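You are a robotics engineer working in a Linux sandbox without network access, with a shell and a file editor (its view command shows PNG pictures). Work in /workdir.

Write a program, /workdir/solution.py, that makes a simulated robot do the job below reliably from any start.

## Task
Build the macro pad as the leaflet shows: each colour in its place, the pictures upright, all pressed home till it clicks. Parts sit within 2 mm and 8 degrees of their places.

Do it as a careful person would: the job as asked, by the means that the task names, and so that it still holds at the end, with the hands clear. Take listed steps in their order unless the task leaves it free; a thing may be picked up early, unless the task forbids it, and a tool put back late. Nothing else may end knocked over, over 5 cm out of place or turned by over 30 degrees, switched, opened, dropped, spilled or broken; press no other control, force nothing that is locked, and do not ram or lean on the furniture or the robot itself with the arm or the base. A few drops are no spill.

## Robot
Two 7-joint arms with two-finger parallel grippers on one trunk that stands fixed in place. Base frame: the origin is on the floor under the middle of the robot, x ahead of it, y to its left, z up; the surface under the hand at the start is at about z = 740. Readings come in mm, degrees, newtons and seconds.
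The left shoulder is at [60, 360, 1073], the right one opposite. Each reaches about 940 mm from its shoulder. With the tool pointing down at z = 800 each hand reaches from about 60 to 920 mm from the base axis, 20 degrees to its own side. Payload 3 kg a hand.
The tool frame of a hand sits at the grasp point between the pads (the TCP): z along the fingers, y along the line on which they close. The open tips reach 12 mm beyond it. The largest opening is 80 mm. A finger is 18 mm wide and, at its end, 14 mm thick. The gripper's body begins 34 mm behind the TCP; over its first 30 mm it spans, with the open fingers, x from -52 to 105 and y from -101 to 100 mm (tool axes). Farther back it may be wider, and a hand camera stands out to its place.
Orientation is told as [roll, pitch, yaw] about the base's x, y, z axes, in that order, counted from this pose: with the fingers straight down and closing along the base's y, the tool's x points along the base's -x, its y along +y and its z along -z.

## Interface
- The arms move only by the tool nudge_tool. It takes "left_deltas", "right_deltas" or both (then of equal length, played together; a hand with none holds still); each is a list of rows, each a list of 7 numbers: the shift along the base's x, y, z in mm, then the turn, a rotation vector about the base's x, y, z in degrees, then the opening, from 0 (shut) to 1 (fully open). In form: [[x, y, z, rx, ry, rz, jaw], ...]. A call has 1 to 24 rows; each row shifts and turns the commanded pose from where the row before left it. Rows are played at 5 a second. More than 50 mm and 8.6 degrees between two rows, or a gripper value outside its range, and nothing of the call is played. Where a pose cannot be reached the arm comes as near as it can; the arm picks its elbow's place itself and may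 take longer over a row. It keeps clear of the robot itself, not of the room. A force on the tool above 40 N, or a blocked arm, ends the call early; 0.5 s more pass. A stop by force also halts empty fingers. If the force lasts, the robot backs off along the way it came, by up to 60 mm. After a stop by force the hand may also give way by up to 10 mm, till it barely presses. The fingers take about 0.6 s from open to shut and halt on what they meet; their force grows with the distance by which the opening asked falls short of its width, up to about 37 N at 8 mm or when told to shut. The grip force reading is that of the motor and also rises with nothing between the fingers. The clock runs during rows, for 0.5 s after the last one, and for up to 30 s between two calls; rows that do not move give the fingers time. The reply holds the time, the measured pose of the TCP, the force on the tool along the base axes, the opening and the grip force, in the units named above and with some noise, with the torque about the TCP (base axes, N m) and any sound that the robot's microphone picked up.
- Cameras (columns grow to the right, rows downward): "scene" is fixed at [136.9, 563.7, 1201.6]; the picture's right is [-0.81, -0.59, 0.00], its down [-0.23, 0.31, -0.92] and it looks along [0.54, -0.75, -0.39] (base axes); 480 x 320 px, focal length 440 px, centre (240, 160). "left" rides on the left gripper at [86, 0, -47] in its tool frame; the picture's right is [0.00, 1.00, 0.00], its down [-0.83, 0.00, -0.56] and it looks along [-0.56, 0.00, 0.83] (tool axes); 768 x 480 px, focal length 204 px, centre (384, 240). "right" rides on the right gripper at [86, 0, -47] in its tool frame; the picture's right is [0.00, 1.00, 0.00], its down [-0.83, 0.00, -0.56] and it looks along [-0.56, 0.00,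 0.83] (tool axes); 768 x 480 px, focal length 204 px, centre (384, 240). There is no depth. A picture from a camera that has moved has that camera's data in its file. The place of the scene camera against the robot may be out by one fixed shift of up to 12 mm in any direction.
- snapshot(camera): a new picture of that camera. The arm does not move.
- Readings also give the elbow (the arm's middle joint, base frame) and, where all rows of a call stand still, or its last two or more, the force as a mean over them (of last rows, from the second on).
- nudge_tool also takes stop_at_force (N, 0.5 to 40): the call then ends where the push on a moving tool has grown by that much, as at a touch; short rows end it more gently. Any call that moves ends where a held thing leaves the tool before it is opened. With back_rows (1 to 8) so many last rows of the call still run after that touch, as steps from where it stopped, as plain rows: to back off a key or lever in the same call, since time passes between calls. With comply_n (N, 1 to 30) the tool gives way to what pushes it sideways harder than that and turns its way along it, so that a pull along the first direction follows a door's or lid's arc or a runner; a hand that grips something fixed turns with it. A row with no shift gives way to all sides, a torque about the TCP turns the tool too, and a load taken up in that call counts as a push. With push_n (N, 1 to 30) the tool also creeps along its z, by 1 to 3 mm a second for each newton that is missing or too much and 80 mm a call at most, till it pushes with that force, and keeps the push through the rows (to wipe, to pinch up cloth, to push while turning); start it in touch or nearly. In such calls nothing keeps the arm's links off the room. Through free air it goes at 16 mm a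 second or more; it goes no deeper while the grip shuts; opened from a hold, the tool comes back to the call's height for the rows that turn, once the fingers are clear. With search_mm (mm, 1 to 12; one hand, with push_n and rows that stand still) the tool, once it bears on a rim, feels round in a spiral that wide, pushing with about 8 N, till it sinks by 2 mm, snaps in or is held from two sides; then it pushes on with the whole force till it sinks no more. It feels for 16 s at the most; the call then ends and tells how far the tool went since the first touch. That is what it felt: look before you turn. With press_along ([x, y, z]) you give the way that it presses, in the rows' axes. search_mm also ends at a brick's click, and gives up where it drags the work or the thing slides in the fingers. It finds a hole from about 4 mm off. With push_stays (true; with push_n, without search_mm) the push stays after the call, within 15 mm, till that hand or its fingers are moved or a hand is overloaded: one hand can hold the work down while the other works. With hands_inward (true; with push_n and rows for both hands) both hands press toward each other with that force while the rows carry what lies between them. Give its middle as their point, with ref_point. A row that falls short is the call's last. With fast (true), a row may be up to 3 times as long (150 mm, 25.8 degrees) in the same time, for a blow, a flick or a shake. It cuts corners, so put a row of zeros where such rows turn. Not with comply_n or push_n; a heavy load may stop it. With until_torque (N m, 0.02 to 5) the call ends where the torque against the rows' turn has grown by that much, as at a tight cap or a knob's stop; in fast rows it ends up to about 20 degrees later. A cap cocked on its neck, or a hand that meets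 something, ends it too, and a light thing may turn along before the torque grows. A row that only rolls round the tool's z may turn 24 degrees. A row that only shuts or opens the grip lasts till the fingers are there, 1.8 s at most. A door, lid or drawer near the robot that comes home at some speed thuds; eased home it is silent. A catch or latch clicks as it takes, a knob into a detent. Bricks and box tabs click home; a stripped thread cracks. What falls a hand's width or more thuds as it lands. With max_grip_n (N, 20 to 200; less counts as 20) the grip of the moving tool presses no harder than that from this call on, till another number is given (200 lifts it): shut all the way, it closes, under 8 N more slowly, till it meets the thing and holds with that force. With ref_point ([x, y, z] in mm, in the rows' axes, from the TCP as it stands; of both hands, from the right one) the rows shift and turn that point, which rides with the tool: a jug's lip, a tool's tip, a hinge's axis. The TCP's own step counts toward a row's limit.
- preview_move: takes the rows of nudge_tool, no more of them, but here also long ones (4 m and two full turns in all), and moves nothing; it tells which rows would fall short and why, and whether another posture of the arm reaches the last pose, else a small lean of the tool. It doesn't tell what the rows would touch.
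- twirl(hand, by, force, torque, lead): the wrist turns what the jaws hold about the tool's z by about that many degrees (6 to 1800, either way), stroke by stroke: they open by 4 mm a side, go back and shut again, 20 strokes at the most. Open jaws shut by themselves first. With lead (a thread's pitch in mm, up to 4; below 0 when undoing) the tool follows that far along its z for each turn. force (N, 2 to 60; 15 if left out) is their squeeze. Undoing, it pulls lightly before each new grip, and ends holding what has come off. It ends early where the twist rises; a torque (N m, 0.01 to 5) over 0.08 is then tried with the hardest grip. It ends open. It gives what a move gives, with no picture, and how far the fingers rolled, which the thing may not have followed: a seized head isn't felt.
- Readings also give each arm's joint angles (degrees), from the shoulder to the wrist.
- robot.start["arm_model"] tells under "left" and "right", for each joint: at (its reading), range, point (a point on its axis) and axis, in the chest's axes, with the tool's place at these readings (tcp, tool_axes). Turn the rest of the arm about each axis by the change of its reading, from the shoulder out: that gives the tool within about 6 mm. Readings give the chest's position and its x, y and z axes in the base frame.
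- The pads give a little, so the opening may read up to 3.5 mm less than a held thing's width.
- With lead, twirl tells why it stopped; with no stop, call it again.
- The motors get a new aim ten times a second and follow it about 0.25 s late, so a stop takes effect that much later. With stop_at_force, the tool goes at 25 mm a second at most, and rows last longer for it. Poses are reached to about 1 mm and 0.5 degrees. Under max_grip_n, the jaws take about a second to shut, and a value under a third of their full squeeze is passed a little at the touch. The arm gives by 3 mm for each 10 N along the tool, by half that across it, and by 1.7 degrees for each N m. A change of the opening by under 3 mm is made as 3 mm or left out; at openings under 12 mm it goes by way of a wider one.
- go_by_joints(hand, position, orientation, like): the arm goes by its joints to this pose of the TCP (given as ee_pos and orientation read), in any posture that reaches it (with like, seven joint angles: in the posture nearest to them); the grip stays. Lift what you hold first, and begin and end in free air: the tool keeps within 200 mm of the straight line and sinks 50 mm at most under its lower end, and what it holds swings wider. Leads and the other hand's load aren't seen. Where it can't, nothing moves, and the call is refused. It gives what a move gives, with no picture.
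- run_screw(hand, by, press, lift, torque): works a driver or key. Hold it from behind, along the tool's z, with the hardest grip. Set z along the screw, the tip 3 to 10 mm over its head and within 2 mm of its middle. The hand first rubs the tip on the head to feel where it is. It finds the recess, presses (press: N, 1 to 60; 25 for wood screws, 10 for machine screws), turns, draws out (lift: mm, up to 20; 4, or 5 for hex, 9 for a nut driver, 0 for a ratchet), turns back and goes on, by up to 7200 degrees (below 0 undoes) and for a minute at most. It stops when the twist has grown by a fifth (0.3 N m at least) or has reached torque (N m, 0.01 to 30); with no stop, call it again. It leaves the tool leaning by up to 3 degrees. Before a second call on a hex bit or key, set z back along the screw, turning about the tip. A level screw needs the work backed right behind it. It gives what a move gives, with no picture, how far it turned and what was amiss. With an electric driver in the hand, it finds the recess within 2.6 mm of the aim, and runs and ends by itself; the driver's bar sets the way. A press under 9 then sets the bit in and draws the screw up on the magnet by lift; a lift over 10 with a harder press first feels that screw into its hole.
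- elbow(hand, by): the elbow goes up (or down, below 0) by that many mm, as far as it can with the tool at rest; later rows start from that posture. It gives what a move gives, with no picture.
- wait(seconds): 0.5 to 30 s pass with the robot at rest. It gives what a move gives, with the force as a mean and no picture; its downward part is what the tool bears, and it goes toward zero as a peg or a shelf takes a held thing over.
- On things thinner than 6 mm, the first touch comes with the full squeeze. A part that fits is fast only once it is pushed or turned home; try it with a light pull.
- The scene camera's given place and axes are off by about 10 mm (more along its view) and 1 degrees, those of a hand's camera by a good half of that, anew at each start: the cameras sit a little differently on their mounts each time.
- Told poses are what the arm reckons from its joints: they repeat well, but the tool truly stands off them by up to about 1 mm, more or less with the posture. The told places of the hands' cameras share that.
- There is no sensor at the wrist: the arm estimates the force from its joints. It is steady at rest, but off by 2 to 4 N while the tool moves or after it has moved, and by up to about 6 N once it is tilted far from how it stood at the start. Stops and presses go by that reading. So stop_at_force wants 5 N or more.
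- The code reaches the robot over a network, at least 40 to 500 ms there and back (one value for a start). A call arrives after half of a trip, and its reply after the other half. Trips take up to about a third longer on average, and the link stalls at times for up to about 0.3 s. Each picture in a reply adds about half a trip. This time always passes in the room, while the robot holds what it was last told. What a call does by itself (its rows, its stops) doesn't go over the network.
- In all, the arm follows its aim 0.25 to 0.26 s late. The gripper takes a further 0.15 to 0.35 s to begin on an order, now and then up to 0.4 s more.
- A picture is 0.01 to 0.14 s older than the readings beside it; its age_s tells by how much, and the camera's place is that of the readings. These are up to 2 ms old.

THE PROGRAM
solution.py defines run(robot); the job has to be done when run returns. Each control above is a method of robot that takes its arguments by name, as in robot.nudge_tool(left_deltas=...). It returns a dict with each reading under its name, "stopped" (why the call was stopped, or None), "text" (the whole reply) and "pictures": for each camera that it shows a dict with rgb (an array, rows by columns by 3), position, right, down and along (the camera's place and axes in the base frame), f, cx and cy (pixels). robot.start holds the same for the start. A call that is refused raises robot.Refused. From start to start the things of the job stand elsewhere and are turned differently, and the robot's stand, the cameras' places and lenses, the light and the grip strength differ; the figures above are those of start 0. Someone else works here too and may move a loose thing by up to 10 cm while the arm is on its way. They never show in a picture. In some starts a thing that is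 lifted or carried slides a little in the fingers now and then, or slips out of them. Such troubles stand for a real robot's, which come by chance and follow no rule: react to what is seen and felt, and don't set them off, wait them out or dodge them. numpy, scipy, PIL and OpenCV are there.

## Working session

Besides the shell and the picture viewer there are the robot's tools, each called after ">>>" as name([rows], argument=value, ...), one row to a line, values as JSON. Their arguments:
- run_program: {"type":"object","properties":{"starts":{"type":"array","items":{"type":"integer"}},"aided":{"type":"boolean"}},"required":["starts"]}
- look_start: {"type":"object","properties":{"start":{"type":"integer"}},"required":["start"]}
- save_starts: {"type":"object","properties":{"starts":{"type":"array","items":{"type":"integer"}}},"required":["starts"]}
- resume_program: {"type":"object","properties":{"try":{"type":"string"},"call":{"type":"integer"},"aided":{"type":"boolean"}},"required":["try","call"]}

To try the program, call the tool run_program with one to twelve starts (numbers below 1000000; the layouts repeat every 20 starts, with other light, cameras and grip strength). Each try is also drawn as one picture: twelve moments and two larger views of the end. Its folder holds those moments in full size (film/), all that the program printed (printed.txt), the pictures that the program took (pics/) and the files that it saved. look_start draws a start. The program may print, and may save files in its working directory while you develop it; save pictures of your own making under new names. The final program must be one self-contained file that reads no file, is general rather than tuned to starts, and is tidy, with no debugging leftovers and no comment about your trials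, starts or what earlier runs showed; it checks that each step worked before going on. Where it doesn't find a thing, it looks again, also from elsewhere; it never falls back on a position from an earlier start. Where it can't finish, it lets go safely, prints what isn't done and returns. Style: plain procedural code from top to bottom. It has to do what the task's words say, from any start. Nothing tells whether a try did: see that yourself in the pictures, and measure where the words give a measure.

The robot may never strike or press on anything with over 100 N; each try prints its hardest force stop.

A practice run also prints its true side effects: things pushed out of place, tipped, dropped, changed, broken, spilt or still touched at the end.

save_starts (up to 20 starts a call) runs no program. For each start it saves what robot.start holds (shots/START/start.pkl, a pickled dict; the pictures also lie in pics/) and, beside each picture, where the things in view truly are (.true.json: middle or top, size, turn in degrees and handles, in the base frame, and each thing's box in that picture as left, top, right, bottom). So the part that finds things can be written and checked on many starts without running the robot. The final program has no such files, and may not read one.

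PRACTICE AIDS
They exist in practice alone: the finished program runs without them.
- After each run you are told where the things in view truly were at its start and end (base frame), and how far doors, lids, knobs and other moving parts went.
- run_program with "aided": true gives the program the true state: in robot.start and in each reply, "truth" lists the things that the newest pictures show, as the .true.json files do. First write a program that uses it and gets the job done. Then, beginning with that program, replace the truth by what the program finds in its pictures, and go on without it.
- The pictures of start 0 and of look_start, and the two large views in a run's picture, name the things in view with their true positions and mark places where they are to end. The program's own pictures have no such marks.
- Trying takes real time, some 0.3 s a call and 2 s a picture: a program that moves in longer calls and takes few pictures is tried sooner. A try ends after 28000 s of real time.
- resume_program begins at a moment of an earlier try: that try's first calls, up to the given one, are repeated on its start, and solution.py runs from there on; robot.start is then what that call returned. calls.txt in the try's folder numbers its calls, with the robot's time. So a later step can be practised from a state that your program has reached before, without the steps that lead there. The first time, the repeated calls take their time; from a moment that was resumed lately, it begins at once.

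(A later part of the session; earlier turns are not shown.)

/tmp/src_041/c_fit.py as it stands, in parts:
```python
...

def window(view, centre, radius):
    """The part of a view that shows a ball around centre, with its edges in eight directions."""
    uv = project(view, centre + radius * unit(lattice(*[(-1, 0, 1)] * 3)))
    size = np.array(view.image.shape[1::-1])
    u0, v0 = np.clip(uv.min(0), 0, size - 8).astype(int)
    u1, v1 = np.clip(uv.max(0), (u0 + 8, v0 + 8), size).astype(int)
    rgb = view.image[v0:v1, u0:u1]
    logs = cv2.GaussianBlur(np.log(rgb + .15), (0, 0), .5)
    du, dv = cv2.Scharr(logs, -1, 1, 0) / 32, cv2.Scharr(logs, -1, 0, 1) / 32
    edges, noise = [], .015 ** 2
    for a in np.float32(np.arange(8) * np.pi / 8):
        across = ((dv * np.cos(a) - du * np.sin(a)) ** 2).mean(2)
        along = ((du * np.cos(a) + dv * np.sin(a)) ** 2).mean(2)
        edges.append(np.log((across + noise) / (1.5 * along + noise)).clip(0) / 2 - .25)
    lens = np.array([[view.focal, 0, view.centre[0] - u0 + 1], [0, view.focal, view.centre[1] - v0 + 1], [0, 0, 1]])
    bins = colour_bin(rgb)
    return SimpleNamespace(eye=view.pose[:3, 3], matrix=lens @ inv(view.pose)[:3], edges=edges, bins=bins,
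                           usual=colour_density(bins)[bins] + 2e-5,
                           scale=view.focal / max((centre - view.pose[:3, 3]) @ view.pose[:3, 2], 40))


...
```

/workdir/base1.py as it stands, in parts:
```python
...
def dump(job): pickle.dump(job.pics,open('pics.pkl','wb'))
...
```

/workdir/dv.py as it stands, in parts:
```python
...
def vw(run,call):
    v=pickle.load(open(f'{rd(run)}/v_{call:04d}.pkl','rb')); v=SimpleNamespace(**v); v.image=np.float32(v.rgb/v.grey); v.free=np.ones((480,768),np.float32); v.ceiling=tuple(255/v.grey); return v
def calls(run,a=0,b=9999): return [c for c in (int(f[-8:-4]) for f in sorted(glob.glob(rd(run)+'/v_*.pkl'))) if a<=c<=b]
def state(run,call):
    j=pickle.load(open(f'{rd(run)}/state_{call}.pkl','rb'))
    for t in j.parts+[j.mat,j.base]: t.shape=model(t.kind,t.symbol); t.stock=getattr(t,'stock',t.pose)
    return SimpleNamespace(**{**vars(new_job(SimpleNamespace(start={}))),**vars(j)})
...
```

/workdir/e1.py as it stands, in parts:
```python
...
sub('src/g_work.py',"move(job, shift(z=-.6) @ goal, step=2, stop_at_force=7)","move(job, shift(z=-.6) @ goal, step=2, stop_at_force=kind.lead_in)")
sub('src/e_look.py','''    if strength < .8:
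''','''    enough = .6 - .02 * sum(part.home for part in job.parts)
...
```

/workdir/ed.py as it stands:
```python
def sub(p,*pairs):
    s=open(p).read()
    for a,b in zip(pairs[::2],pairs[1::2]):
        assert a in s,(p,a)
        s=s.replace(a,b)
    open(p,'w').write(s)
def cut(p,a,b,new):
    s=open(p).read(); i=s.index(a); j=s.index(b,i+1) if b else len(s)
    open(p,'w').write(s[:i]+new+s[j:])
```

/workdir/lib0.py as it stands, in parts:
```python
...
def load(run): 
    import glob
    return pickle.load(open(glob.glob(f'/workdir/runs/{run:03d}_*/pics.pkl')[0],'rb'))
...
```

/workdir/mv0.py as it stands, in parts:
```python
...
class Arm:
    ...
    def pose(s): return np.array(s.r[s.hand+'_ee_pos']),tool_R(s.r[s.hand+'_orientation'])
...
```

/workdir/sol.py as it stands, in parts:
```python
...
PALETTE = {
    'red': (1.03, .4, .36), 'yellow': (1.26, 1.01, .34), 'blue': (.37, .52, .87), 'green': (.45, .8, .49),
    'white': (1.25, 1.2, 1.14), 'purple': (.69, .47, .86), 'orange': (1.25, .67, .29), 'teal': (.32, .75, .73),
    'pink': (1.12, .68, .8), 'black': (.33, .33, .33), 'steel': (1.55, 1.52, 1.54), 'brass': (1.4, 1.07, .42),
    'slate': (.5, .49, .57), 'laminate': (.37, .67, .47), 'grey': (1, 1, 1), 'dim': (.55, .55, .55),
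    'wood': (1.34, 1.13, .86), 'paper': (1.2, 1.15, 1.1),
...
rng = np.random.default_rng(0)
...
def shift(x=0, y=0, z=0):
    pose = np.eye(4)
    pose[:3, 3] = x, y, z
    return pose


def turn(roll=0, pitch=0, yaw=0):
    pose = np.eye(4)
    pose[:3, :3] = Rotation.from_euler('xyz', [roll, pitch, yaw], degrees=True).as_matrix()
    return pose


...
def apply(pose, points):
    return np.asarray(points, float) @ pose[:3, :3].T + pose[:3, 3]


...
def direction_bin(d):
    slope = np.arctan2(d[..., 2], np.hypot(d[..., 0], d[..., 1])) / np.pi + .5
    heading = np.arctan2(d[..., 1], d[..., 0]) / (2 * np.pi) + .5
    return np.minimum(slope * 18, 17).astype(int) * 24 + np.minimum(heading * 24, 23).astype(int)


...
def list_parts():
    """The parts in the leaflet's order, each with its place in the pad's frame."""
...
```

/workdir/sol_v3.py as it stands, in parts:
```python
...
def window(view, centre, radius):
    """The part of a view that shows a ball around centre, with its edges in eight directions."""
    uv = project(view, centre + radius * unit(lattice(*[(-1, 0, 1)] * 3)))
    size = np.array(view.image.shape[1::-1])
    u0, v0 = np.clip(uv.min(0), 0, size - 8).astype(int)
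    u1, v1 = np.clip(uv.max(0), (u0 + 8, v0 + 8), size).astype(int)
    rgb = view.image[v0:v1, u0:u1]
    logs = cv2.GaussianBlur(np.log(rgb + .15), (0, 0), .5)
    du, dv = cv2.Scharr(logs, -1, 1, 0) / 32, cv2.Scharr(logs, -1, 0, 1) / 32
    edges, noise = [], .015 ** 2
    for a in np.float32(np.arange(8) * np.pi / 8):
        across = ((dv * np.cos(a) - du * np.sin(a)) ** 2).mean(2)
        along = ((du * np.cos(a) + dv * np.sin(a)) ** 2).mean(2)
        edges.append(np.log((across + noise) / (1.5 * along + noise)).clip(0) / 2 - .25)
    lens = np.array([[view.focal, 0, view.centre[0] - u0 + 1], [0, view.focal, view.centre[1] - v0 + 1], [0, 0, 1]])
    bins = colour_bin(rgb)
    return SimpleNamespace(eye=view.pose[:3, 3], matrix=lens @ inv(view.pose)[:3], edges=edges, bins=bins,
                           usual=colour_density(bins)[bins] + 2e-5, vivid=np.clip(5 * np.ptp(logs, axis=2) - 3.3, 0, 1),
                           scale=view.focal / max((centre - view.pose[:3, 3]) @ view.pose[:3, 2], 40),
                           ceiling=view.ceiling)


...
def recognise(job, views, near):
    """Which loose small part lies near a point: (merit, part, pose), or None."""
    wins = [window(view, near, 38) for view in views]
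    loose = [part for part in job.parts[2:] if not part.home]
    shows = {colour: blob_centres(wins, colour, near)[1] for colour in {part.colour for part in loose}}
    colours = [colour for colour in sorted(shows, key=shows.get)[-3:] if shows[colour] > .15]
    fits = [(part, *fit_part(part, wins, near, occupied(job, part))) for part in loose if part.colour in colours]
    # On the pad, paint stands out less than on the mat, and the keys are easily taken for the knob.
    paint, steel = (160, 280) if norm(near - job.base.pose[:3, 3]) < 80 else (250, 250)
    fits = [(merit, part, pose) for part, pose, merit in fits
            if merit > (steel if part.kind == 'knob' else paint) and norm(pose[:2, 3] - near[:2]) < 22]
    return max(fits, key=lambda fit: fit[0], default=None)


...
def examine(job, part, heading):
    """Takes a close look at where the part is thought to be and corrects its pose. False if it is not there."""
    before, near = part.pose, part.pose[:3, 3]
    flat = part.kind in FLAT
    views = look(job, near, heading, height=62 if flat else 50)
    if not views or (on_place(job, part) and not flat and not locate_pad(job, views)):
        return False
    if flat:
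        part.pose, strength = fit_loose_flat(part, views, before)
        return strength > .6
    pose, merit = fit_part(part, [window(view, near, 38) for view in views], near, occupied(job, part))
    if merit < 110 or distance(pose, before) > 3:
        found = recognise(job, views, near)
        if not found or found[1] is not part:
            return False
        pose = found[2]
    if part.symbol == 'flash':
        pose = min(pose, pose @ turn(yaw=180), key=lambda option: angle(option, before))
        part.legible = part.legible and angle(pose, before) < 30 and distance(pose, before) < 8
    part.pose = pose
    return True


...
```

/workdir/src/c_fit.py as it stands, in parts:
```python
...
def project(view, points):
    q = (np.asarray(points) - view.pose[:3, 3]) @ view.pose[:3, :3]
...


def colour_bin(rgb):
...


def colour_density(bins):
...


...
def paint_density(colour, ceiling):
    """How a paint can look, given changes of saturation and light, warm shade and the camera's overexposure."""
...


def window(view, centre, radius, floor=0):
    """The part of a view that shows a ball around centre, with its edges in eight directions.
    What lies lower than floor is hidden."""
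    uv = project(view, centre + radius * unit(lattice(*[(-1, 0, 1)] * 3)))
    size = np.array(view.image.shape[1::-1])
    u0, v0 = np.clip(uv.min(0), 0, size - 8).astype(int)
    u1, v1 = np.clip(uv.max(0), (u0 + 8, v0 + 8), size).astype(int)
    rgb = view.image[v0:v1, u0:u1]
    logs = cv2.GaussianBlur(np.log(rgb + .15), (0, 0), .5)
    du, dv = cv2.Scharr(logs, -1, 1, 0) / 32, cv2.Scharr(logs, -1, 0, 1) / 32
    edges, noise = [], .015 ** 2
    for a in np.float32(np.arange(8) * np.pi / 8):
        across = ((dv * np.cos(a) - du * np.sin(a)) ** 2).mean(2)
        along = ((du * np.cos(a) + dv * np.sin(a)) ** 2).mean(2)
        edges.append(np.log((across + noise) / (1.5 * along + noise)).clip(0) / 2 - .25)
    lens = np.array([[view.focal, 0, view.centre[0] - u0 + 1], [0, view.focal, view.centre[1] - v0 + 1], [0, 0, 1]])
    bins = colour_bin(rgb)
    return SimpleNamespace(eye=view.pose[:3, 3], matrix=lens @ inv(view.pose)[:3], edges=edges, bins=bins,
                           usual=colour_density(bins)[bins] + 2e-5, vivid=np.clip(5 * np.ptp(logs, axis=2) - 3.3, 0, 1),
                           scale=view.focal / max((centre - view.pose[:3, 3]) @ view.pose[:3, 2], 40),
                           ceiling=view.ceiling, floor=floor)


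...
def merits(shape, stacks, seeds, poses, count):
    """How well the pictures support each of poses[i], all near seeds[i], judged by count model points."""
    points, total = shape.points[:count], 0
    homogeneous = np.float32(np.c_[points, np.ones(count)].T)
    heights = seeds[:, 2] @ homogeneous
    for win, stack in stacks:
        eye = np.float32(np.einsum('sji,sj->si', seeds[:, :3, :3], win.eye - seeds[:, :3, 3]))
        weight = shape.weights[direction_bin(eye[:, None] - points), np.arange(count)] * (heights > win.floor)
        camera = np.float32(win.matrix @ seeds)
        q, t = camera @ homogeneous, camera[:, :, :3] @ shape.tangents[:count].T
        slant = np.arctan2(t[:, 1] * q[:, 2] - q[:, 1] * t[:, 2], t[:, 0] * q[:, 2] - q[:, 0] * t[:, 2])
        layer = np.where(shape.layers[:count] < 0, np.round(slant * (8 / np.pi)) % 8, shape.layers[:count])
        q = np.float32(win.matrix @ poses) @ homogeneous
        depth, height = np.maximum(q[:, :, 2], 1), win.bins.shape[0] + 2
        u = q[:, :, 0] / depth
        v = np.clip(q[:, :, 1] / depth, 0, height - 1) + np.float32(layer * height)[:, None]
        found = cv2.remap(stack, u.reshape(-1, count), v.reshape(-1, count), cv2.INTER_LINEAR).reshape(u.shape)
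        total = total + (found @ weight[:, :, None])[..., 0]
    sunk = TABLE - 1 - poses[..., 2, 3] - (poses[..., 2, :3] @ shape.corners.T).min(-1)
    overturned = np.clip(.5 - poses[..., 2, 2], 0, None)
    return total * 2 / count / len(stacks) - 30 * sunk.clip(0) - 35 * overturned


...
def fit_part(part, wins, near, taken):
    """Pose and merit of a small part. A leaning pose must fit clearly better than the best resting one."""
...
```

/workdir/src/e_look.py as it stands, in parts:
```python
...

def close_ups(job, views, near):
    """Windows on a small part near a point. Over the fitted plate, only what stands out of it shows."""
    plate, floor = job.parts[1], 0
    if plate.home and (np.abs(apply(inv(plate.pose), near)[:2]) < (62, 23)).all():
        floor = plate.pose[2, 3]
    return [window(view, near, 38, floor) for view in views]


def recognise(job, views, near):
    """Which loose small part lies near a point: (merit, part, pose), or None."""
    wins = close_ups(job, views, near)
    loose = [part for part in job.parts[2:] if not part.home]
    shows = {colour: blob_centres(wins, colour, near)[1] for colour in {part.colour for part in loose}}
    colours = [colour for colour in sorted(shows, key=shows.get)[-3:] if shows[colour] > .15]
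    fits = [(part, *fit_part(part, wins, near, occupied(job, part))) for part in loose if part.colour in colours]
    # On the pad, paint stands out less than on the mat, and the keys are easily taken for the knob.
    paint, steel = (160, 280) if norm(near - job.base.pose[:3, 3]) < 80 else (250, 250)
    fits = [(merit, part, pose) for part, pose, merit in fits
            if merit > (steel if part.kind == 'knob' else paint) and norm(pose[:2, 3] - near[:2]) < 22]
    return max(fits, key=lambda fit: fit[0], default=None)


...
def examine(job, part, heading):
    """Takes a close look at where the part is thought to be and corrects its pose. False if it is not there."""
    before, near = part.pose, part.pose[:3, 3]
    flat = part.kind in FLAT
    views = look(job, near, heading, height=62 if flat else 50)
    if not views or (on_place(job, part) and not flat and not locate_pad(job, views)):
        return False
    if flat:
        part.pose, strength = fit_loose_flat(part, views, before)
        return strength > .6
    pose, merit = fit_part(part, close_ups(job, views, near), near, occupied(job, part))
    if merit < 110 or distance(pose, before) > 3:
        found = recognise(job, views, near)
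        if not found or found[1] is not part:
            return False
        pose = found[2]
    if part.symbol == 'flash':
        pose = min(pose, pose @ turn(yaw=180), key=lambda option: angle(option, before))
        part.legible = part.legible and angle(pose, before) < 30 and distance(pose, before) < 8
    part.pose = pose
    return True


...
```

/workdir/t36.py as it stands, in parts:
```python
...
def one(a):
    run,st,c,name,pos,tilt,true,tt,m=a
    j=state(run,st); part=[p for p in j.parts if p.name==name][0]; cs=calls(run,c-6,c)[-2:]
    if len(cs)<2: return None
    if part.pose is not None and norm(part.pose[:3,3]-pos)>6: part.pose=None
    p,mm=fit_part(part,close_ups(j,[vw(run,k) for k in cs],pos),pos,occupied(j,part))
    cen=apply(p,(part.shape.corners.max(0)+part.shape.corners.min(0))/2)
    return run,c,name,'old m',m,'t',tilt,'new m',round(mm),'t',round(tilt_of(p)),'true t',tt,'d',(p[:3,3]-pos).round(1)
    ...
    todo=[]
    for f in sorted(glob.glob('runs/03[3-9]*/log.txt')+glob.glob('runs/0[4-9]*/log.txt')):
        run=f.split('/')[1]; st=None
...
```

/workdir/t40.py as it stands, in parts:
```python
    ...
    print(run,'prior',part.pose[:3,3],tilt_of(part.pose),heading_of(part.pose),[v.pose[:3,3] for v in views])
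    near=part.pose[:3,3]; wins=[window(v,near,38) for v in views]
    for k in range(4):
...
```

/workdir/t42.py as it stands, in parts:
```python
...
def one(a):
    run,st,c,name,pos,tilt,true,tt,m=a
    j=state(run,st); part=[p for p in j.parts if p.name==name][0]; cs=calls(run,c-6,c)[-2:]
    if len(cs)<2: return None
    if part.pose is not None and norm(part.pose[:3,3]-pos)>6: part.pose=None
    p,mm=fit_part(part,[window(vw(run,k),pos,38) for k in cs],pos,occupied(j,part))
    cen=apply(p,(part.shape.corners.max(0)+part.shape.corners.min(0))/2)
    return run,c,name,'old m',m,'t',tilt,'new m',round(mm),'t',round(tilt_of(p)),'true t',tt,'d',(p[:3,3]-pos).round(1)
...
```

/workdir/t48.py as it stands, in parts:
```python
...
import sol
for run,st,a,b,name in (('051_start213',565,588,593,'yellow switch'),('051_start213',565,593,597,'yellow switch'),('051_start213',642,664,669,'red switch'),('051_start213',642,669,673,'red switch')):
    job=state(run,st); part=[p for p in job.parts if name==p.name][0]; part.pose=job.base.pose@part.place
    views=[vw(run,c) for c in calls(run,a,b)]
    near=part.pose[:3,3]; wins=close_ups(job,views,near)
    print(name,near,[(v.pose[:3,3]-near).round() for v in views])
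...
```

```bash
cd /workdir && python3 - <<'E'
from ed import *
sub('src/c_fit.py','''def window(view, centre, radius, floor=0):
    """The part of a view that shows a ball around centre, with its edges in eight directions.
    What lies lower than floor is hidden."""''','''def window(view, centre, radius):
    """The part of a view that shows a ball around centre, with its edges in eight directions."""''',
'ceiling=view.ceiling, floor=floor)','ceiling=view.ceiling)',
'''    heights = seeds[:, 2] @ homogeneous
''','',
" * (heights > win.floor)","")
cut('src/e_look.py','def close_ups','def recognise','')
sub('src/e_look.py','    wins = close_ups(job, views, near)\n','    wins = [window(view, near, 38) for view in views]\n',
'fit_part(part, close_ups(job, views, near), near,','fit_part(part, [window(view, near, 38) for view in views], near,')
sub('t48.py','wins=close_ups(job,views,near)','wins=[window(v,near,38) for v in views]')
sub('t36.py','close_ups(j,[vw(run,k) for k in cs],pos)','[window(vw(run,k),pos,38) for k in cs]')
E
sh build.sh; cat > t49.py <<'E'
from dv import *
for run,st,a,b,name in (('051_start213',565,588,593,'yellow switch'),('051_start213',642,664,669,'red switch'),('049_start138',354,377,381,'red switch'),('049_start135',515,555,559,'red switch')):
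    job=state(run,st); part=[p for p in job.parts if name==p.name][0]; T=job.base.pose@part.place@shift(z=.6)
    for c in calls(run,a,b)[-2:]:
        v=vw(run,c); w=window(v,T[:3,3],38); sh=part.shape
        eye=apply(inv(T),v.pose[:3,3]); wt=sh.weights[direction_bin(eye-sh.points),np.arange(1600)]
        k=(sh.layers==8+sh.colours.index('body'))&(wt>0); uv=np.int32(project(v,apply(T,sh.points[k]))+.5); px=v.image[uv[:,1],uv[:,0]]
        bins=colour_bin(px); pd=paint_density(part.colour,v.ceiling)[bins]; us=colour_density(w.bins)[bins]+2e-5
        m=np.int32(project(v,apply(job.base.pose,[(-100,0,-12),(0,60,-12),(0,-60,-12)]))).clip(0,(767,479))
        print(name,'median',np.median(px,0).astype(float).round(2).tolist(),'palette',PALETTE[part.colour],'paint %.5f usual %.5f odds %.2f'%(np.median(pd),np.median(us),np.log(.85*pd/us+.15).clip(None,1.5).mean()),'grey',v.grey,'mat',v.image[m[:,1],m[:,0]].astype(float).round(2).tolist())
E
python3 t49.py
```

```text
yellow switch median [1.01, 0.77, 0.13] palette (1.26, 1.01, 0.34) paint 0.00001 usual 0.00025 odds -0.83 grey [116.   99.3  83.9] mat [[0.91, 0.64, 0.2], [0.83, 0.82, 0.79], [0.87, 0.87, 0.87]]
yellow switch median [1.07, 0.82, 0.18] palette (1.26, 1.01, 0.34) paint 0.00029 usual 0.00018 odds -0.03 grey [116.   99.3  83.9] mat [[1.0, 0.74, 0.26], [0.82, 0.81, 0.76], [1.03, 1.02, 1.05]]
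red switch median [0.83, 0.29, 0.18] palette (1.03, 0.4, 0.36) paint 0.00000 usual 0.00006 odds -0.70 grey [116.   99.3  83.9] mat [[0.91, 0.65, 0.21], [0.87, 0.86, 0.83], [1.03, 1.04, 1.05]]
red switch median [0.85, 0.27, 0.18] palette (1.03, 0.4, 0.36) paint 0.00001 usual 0.00009 odds -0.79 grey [116.   99.3  83.9] mat [[0.91, 0.64, 0.19], [0.96, 0.94, 0.93], [0.92, 0.93, 0.92]]
red switch median [0.81, 0.27, 0.17] palette (1.03, 0.4, 0.36) paint 0.00004 usual 0.00006 odds -0.44 grey [126.8 122.9 110.4] mat [[1.04, 1.05, 1.05], [0.79, 0.78, 0.75], [0.81, 0.81, 0.8]]
red switch median [0.91, 0.29, 0.2] palette (1.03, 0.4, 0.36) paint 0.00006 usual 0.00008 odds -0.49 grey [126.8 122.9 110.4] mat [[0.99, 0.98, 0.97], [0.93, 0.93, 0.91], [0.77, 0.77, 0.76]]
red switch median [0.97, 0.36, 0.24] palette (1.03, 0.4, 0.36) paint 0.00030 usual 0.00009 odds 0.15 grey [125.4 132.2 132.5] mat [[0.96, 0.95, 0.94], [1.16, 1.15, 1.15], [0.81, 0.8, 0.8]]
red switch median [0.73, 0.26, 0.17] palette (1.03, 0.4, 0.36) paint 0.00017 usual 0.00007 odds 0.07 grey [125.4 132.2 132.5] mat [[0.96, 0.95, 0.94], [0.83, 0.81, 0.79], [0.87, 0.86, 0.86]]
```

```bash
cd /workdir && cat > t50.py <<'E'
from dv import *
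import re,collections
D=collections.defaultdict(list)
for f in sorted(glob.glob('runs/03[3-9]*/log.txt')+glob.glob('runs/0[4-9]*/log.txt')):
    run=f.split('/')[1]
    if 'start55' in run: continue
    parts={p.name:p for p in list_parts()}
    for l in open(f):
        m=re.search(r'^ *(\d+) .*examine (?:True|False) (.*?) \[(.*?)\] h(\S+) t0 on_place (\w+) off .*\| err \[(.*?)\] yaw (\S+) tilt 0',l)
        if not m or parts[m[2]].kind not in('switch','cap') or norm(np.array(m[6].split(),float))>1.5: continue
        part=parts[m[2]]; T=shift(*np.array(m[3].split(),float))@turn(yaw=float(m[4])); sh=part.shape
        for c in calls(run,int(m[1])-3,int(m[1]))[-2:]:
            v=vw(run,c); w=window(v,T[:3,3],38)
            eye=apply(inv(T),v.pose[:3,3]); wt=sh.weights[direction_bin(eye-sh.points),np.arange(1600)]
            k=(sh.layers==8+sh.colours.index('body'))&(wt>0); uv=np.int32(project(v,apply(T,sh.points[k]))+.5).clip(0,(767,479))
            bins=colour_bin(v.image[uv[:,1],uv[:,0]]); dens=colour_density(w.bins); bg=w.bins.ravel()[::40]
            D[part.colour,part.kind,m[5]=='True'].append((bins,dens[bins]+2e-5,wt[k],bg,dens[bg]+2e-5))
pickle.dump(dict(D),open('/tmp/paint.pkl','wb'))
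E
python3 t50.py; cat > t51.py <<'E'
from dv import *
import sys
D=pickle.load(open('/tmp/paint.pkl','rb'))
def dens(colour,tint,power):
    n, paint = 60000, np.log(PALETTE[colour])
    logs = paint + (paint - paint.mean()) * rng.normal(0, .2, (n, 1)) + rng.normal(0, .25, (n, 1))
    logs -= rng.exponential(1, (n, 1)) * (.19, .22, .27)
    logs -= rng.random((n,1))**power*tint
    return colour_density(colour_bin(np.minimum(np.exp(logs) + rng.normal(0, .01, (n, 3)),1.9)))
for tint,power in eval(sys.argv[1]):
    P={c:dens(c,tint,power) for c in {k[0] for k in D}}
    print(tint,power)
    for on in (True,False):
        s=''
        for k in sorted(D):
            if k[2]!=on: continue
            o=[np.average(np.log(.85*P[k[0]][b]/u+.15).clip(None,1.5),weights=w) for b,u,w,_,_ in D[k]]
            g=np.mean([np.log(.85*P[k[0]][b]/u+.15).clip(None,1.5).mean() for _,_,_,b,u in D[k]])
            s+=f' {k[0][:3]}{k[1][0]} {np.percentile(o,5):.1f}/{np.mean(o):.1f}/{g:.1f}'
        print('  ','on ' if on else 'off',s)
E
python3 t51.py '[((0,0,0),1),((0,.08,.5),3),((0,.08,.6),1.5),((0,.1,.7),6)]'
```

```text
(0, 0, 0) 1
   on   blac 0.0/0.6/-1.7 blus 0.1/0.5/-1.8 gres 0.2/0.5/-1.8 orac -0.1/0.2/-1.8 pinc 0.4/0.9/-1.8 purs 0.8/1.0/-1.8 redc 0.3/0.5/-1.8 reds -0.2/0.3/-1.8 teac 0.7/0.9/-1.8 whic 0.6/1.1/-1.4 whis 1.2/1.3/-1.6 yels -0.3/0.3/-1.6
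   off  blac 0.4/0.9/-1.7 blus 0.3/0.7/-1.8 gres 0.5/0.9/-1.8 orac -0.5/0.2/-1.8 pinc 0.4/1.0/-1.8 purs 0.8/1.1/-1.8 redc 0.4/0.8/-1.8 reds 0.5/0.9/-1.8 teac 0.5/0.8/-1.8 whic 0.3/1.1/-1.6 whis 0.6/1.2/-1.6 yels 0.1/0.6/-1.8
(0, 0.08, 0.5) 3
   on   blac 0.2/0.6/-1.7 blus -0.3/0.2/-1.8 gres 0.4/0.7/-1.8 orac 0.5/0.8/-1.7 pinc 0.0/0.7/-1.8 purs 0.6/0.8/-1.8 redc 0.2/0.6/-1.8 reds 0.4/0.7/-1.8 teac 0.5/0.7/-1.8 whic -0.0/0.6/-1.5 whis 0.7/1.1/-1.6 yels 0.0/0.5/-1.6
   off  blac 0.4/0.9/-1.7 blus -0.1/0.5/-1.8 gres 0.3/0.8/-1.8 orac 0.0/0.5/-1.8 pinc -0.2/0.6/-1.8 purs 0.5/0.8/-1.8 redc 0.3/0.7/-1.8 reds 0.7/1.0/-1.8 teac 0.1/0.6/-1.8 whic -0.2/0.7/-1.6 whis -0.1/0.8/-1.6 yels 0.2/0.7/-1.8
(0, 0.08, 0.6) 1.5
   on   blac -0.1/0.4/-1.7 blus -0.7/-0.2/-1.8 gres 0.1/0.5/-1.8 orac 0.5/0.8/-1.7 pinc -0.4/0.2/-1.8 purs 0.1/0.4/-1.8 redc -0.2/0.3/-1.8 reds 0.4/0.7/-1.8 teac 0.0/0.3/-1.8 whic -0.7/0.0/-1.6 whis 0.0/0.6/-1.7 yels 0.3/0.7/-1.6
   off  blac -0.1/0.6/-1.7 blus -0.5/0.0/-1.8 gres -0.2/0.4/-1.8 orac -0.1/0.4/-1.8 pinc -0.6/0.2/-1.8 purs -0.1/0.4/-1.8 redc -0.1/0.3/-1.8 reds 0.3/0.7/-1.8 teac -0.5/0.1/-1.8 whic -0.8/0.1/-1.7 whis -0.8/0.2/-1.7 yels 0.2/0.8/-1.8
(0, 0.1, 0.7) 6
   on   blac 0.2/0.7/-1.7 blus -0.1/0.3/-1.8 gres 0.5/0.8/-1.8 orac 0.5/0.8/-1.7 pinc 0.3/0.9/-1.8 purs 0.8/1.0/-1.8 redc 0.3/0.7/-1.8 reds 0.4/0.8/-1.8 teac 0.6/0.8/-1.8 whic 0.3/0.8/-1.4 whis 0.9/1.2/-1.6 yels 0.1/0.5/-1.6
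   off  blac 0.6/1.0/-1.7 blus 0.1/0.6/-1.8 gres 0.4/0.9/-1.8 orac 0.0/0.5/-1.8 pinc 0.1/0.8/-1.8 purs 0.7/1.0/-1.8 redc 0.4/0.8/-1.8 reds 0.8/1.1/-1.8 teac 0.3/0.7/-1.8 whic 0.0/0.9/-1.6 whis 0.2/1.0/-1.6 yels 0.2/0.8/-1.8
```

```bash
cd /workdir && ls && grep -n "def paint_density" -A45 src/c_fit.py && cat t51.py && cat t48.py
```

```text
L
__pycache__
base1.py
build.sh
cal0.py
cal1.py
crop.py
dev
dev.py
ds.py
dv.py
e1.py
ed.py
lib0.py
mv0.py
ov.py
pics
probe.py
resume.txt
runs
shots
show_truth.py
sol.py
sol_v1.py
sol_v2.py
sol_v3.py
solution.py
src
start0
t1.py
t10.py
t11.py
t12.py
t13.py
t14.py
t15.py
t16.py
t17.py
t18.py
t19.py
t2.py
t20.py
t21.py
t22.py
t23.py
t24.py
t25.py
t26.py
t27.py
t28.py
t29.py
t3.py
t30.py
t31.py
t32.py
t33.py
t34.py
t35.py
t36.py
t37.py
t38.py
t39.py
t4.py
t40.py
t41.py
t42.py
t43.py
t44.py
t45.py
t46.py
t47.py
t48.py
t49.py
t5.py
t50.py
t51.py
t6.py
t7.py
t8.py
t9.py
vis.py
wrapper.py
20:def paint_density(colour, ceiling):
21-    """How a paint can look, given changes of saturation and light, warm shade and the camera's overexposure."""
22-    n, paint = 60000, np.log(PALETTE[colour])
23-    logs = paint + (paint - paint.mean()) * rng.normal(0, .2, (n, 1)) + rng.normal(0, .25, (n, 1))
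24-    logs -= rng.exponential(1, (n, 1)) * (.19, .22, .27)
25-    return colour_density(colour_bin(np.minimum(np.exp(logs) + rng.normal(0, .01, (n, 3)), ceiling)))
26-
27-
28-def window(view, centre, radius):
29-    """The part of a view that shows a ball around centre, with its edges in eight directions."""
30-    uv = project(view, centre + radius * unit(lattice(*[(-1, 0, 1)] * 3)))
31-    size = np.array(view.image.shape[1::-1])
32-    u0, v0 = np.clip(uv.min(0), 0, size - 8).astype(int)
33-    u1, v1 = np.clip(uv.max(0), (u0 + 8, v0 + 8), size).astype(int)
34-    rgb = view.image[v0:v1, u0:u1]
35-    logs = cv2.GaussianBlur(np.log(rgb + .15), (0, 0), .5)
36-    du, dv = cv2.Scharr(logs, -1, 1, 0) / 32, cv2.Scharr(logs, -1, 0, 1) / 32
37-    edges, noise = [], .015 ** 2
38-    for a in np.float32(np.arange(8) * np.pi / 8):
39-        across = ((dv * np.cos(a) - du * np.sin(a)) ** 2).mean(2)
40-        along = ((du * np.cos(a) + dv * np.sin(a)) ** 2).mean(2)
41-        edges.append(np.log((across + noise) / (1.5 * along + noise)).clip(0) / 2 - .25)
42-    lens = np.array([[view.focal, 0, view.centre[0] - u0 + 1], [0, view.focal, view.centre[1] - v0 + 1], [0, 0, 1]])
43-    bins = colour_bin(rgb)
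44-    return SimpleNamespace(eye=view.pose[:3, 3], matrix=lens @ inv(view.pose)[:3], edges=edges, bins=bins,
45-                           usual=colour_density(bins)[bins] + 2e-5, vivid=np.clip(5 * np.ptp(logs, axis=2) - 3.3, 0, 1),
46-                           scale=view.focal / max((centre - view.pose[:3, 3]) @ view.pose[:3, 2], 40),
47-                           ceiling=view.ceiling)
48-
49-
50-def evidence(win, colour):
51-    """Per pixel, the log odds that it shows this paint. Steel mirrors a lot, so only vivid colours rule it out."""
52-    odds = np.log(.85 * paint_density(colour, win.ceiling)[win.bins] / win.usual + .15)
53-    return np.float32(odds.clip(0, 1) - .7 * win.vivid if colour == 'steel' else odds.clip(None, 1.5))
54-
55-
56-def layers_for(thing, wins, blur):
57-    """Each window with its edge and colour evidence, blurred by so many mm and stacked into one image."""
58-    colours = [thing.colour if c in ('body', 'knurl') else c for c in thing.shape.colours]
59-    stacks = []
60-    for win in wins:
61-        layers = win.edges + [evidence(win, c) for c in colours]
62-        if blur:
63-            size = 2 * int(blur * win.scale * .7 + .5) + 1
64-            layers[:8] = [cv2.dilate(a, np.ones((size, size))) for a in layers[:8]]
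65-            layers = [cv2.GaussianBlur(a, (0, 0), blur * win.scale) for a in layers]
from dv import *
import sys
D=pickle.load(open('/tmp/paint.pkl','rb'))
def dens(colour,tint,power):
    n, paint = 60000, np.log(PALETTE[colour])
    logs = paint + (paint - paint.mean()) * rng.normal(0, .2, (n, 1)) + rng.normal(0, .25, (n, 1))
    logs -= rng.exponential(1, (n, 1)) * (.19, .22, .27)
    logs -= rng.random((n,1))**power*tint
    return colour_density(colour_bin(np.minimum(np.exp(logs) + rng.normal(0, .01, (n, 3)),1.9)))
for tint,power in eval(sys.argv[1]):
    P={c:dens(c,tint,power) for c in {k[0] for k in D}}
    print(tint,power)
    for on in (True,False):
        s=''
        for k in sorted(D):
            if k[2]!=on: continue
            o=[np.average(np.log(.85*P[k[0]][b]/u+.15).clip(None,1.5),weights=w) for b,u,w,_,_ in D[k]]
            g=np.mean([np.log(.85*P[k[0]][b]/u+.15).clip(None,1.5).mean() for _,_,_,b,u in D[k]])
            s+=f' {k[0][:3]}{k[1][0]} {np.percentile(o,5):.1f}/{np.mean(o):.1f}/{g:.1f}'
        print('  ','on ' if on else 'off',s)
from dv import *
import sol
for run,st,a,b,name in (('051_start213',565,588,593,'yellow switch'),('051_start213',565,593,597,'yellow switch'),('051_start213',642,664,669,'red switch'),('051_start213',642,669,673,'red switch')):
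    job=state(run,st); part=[p for p in job.parts if name==p.name][0]; part.pose=job.base.pose@part.place
    views=[vw(run,c) for c in calls(run,a,b)]
    near=part.pose[:3,3]; wins=[window(v,near,38) for v in views]
    print(name,near,[(v.pose[:3,3]-near).round() for v in views])
    for k in range(2):
        pose,m=fit_part(part,wins,near,occupied(job,part)); print('  ',pose[:3,3]-near,round(tilt_of(pose)),round(heading_of(pose)),round(m))
    fine=layers_for(part,wins,0)
    s,m=climb(part.shape,fine,np.array([part.pose@shift(z=1)]),np.array([1,1,1,0,0,5])*.5,12,48); print('  truth',s[0][:3,3]-near,round(heading_of(s[0])),m)
```

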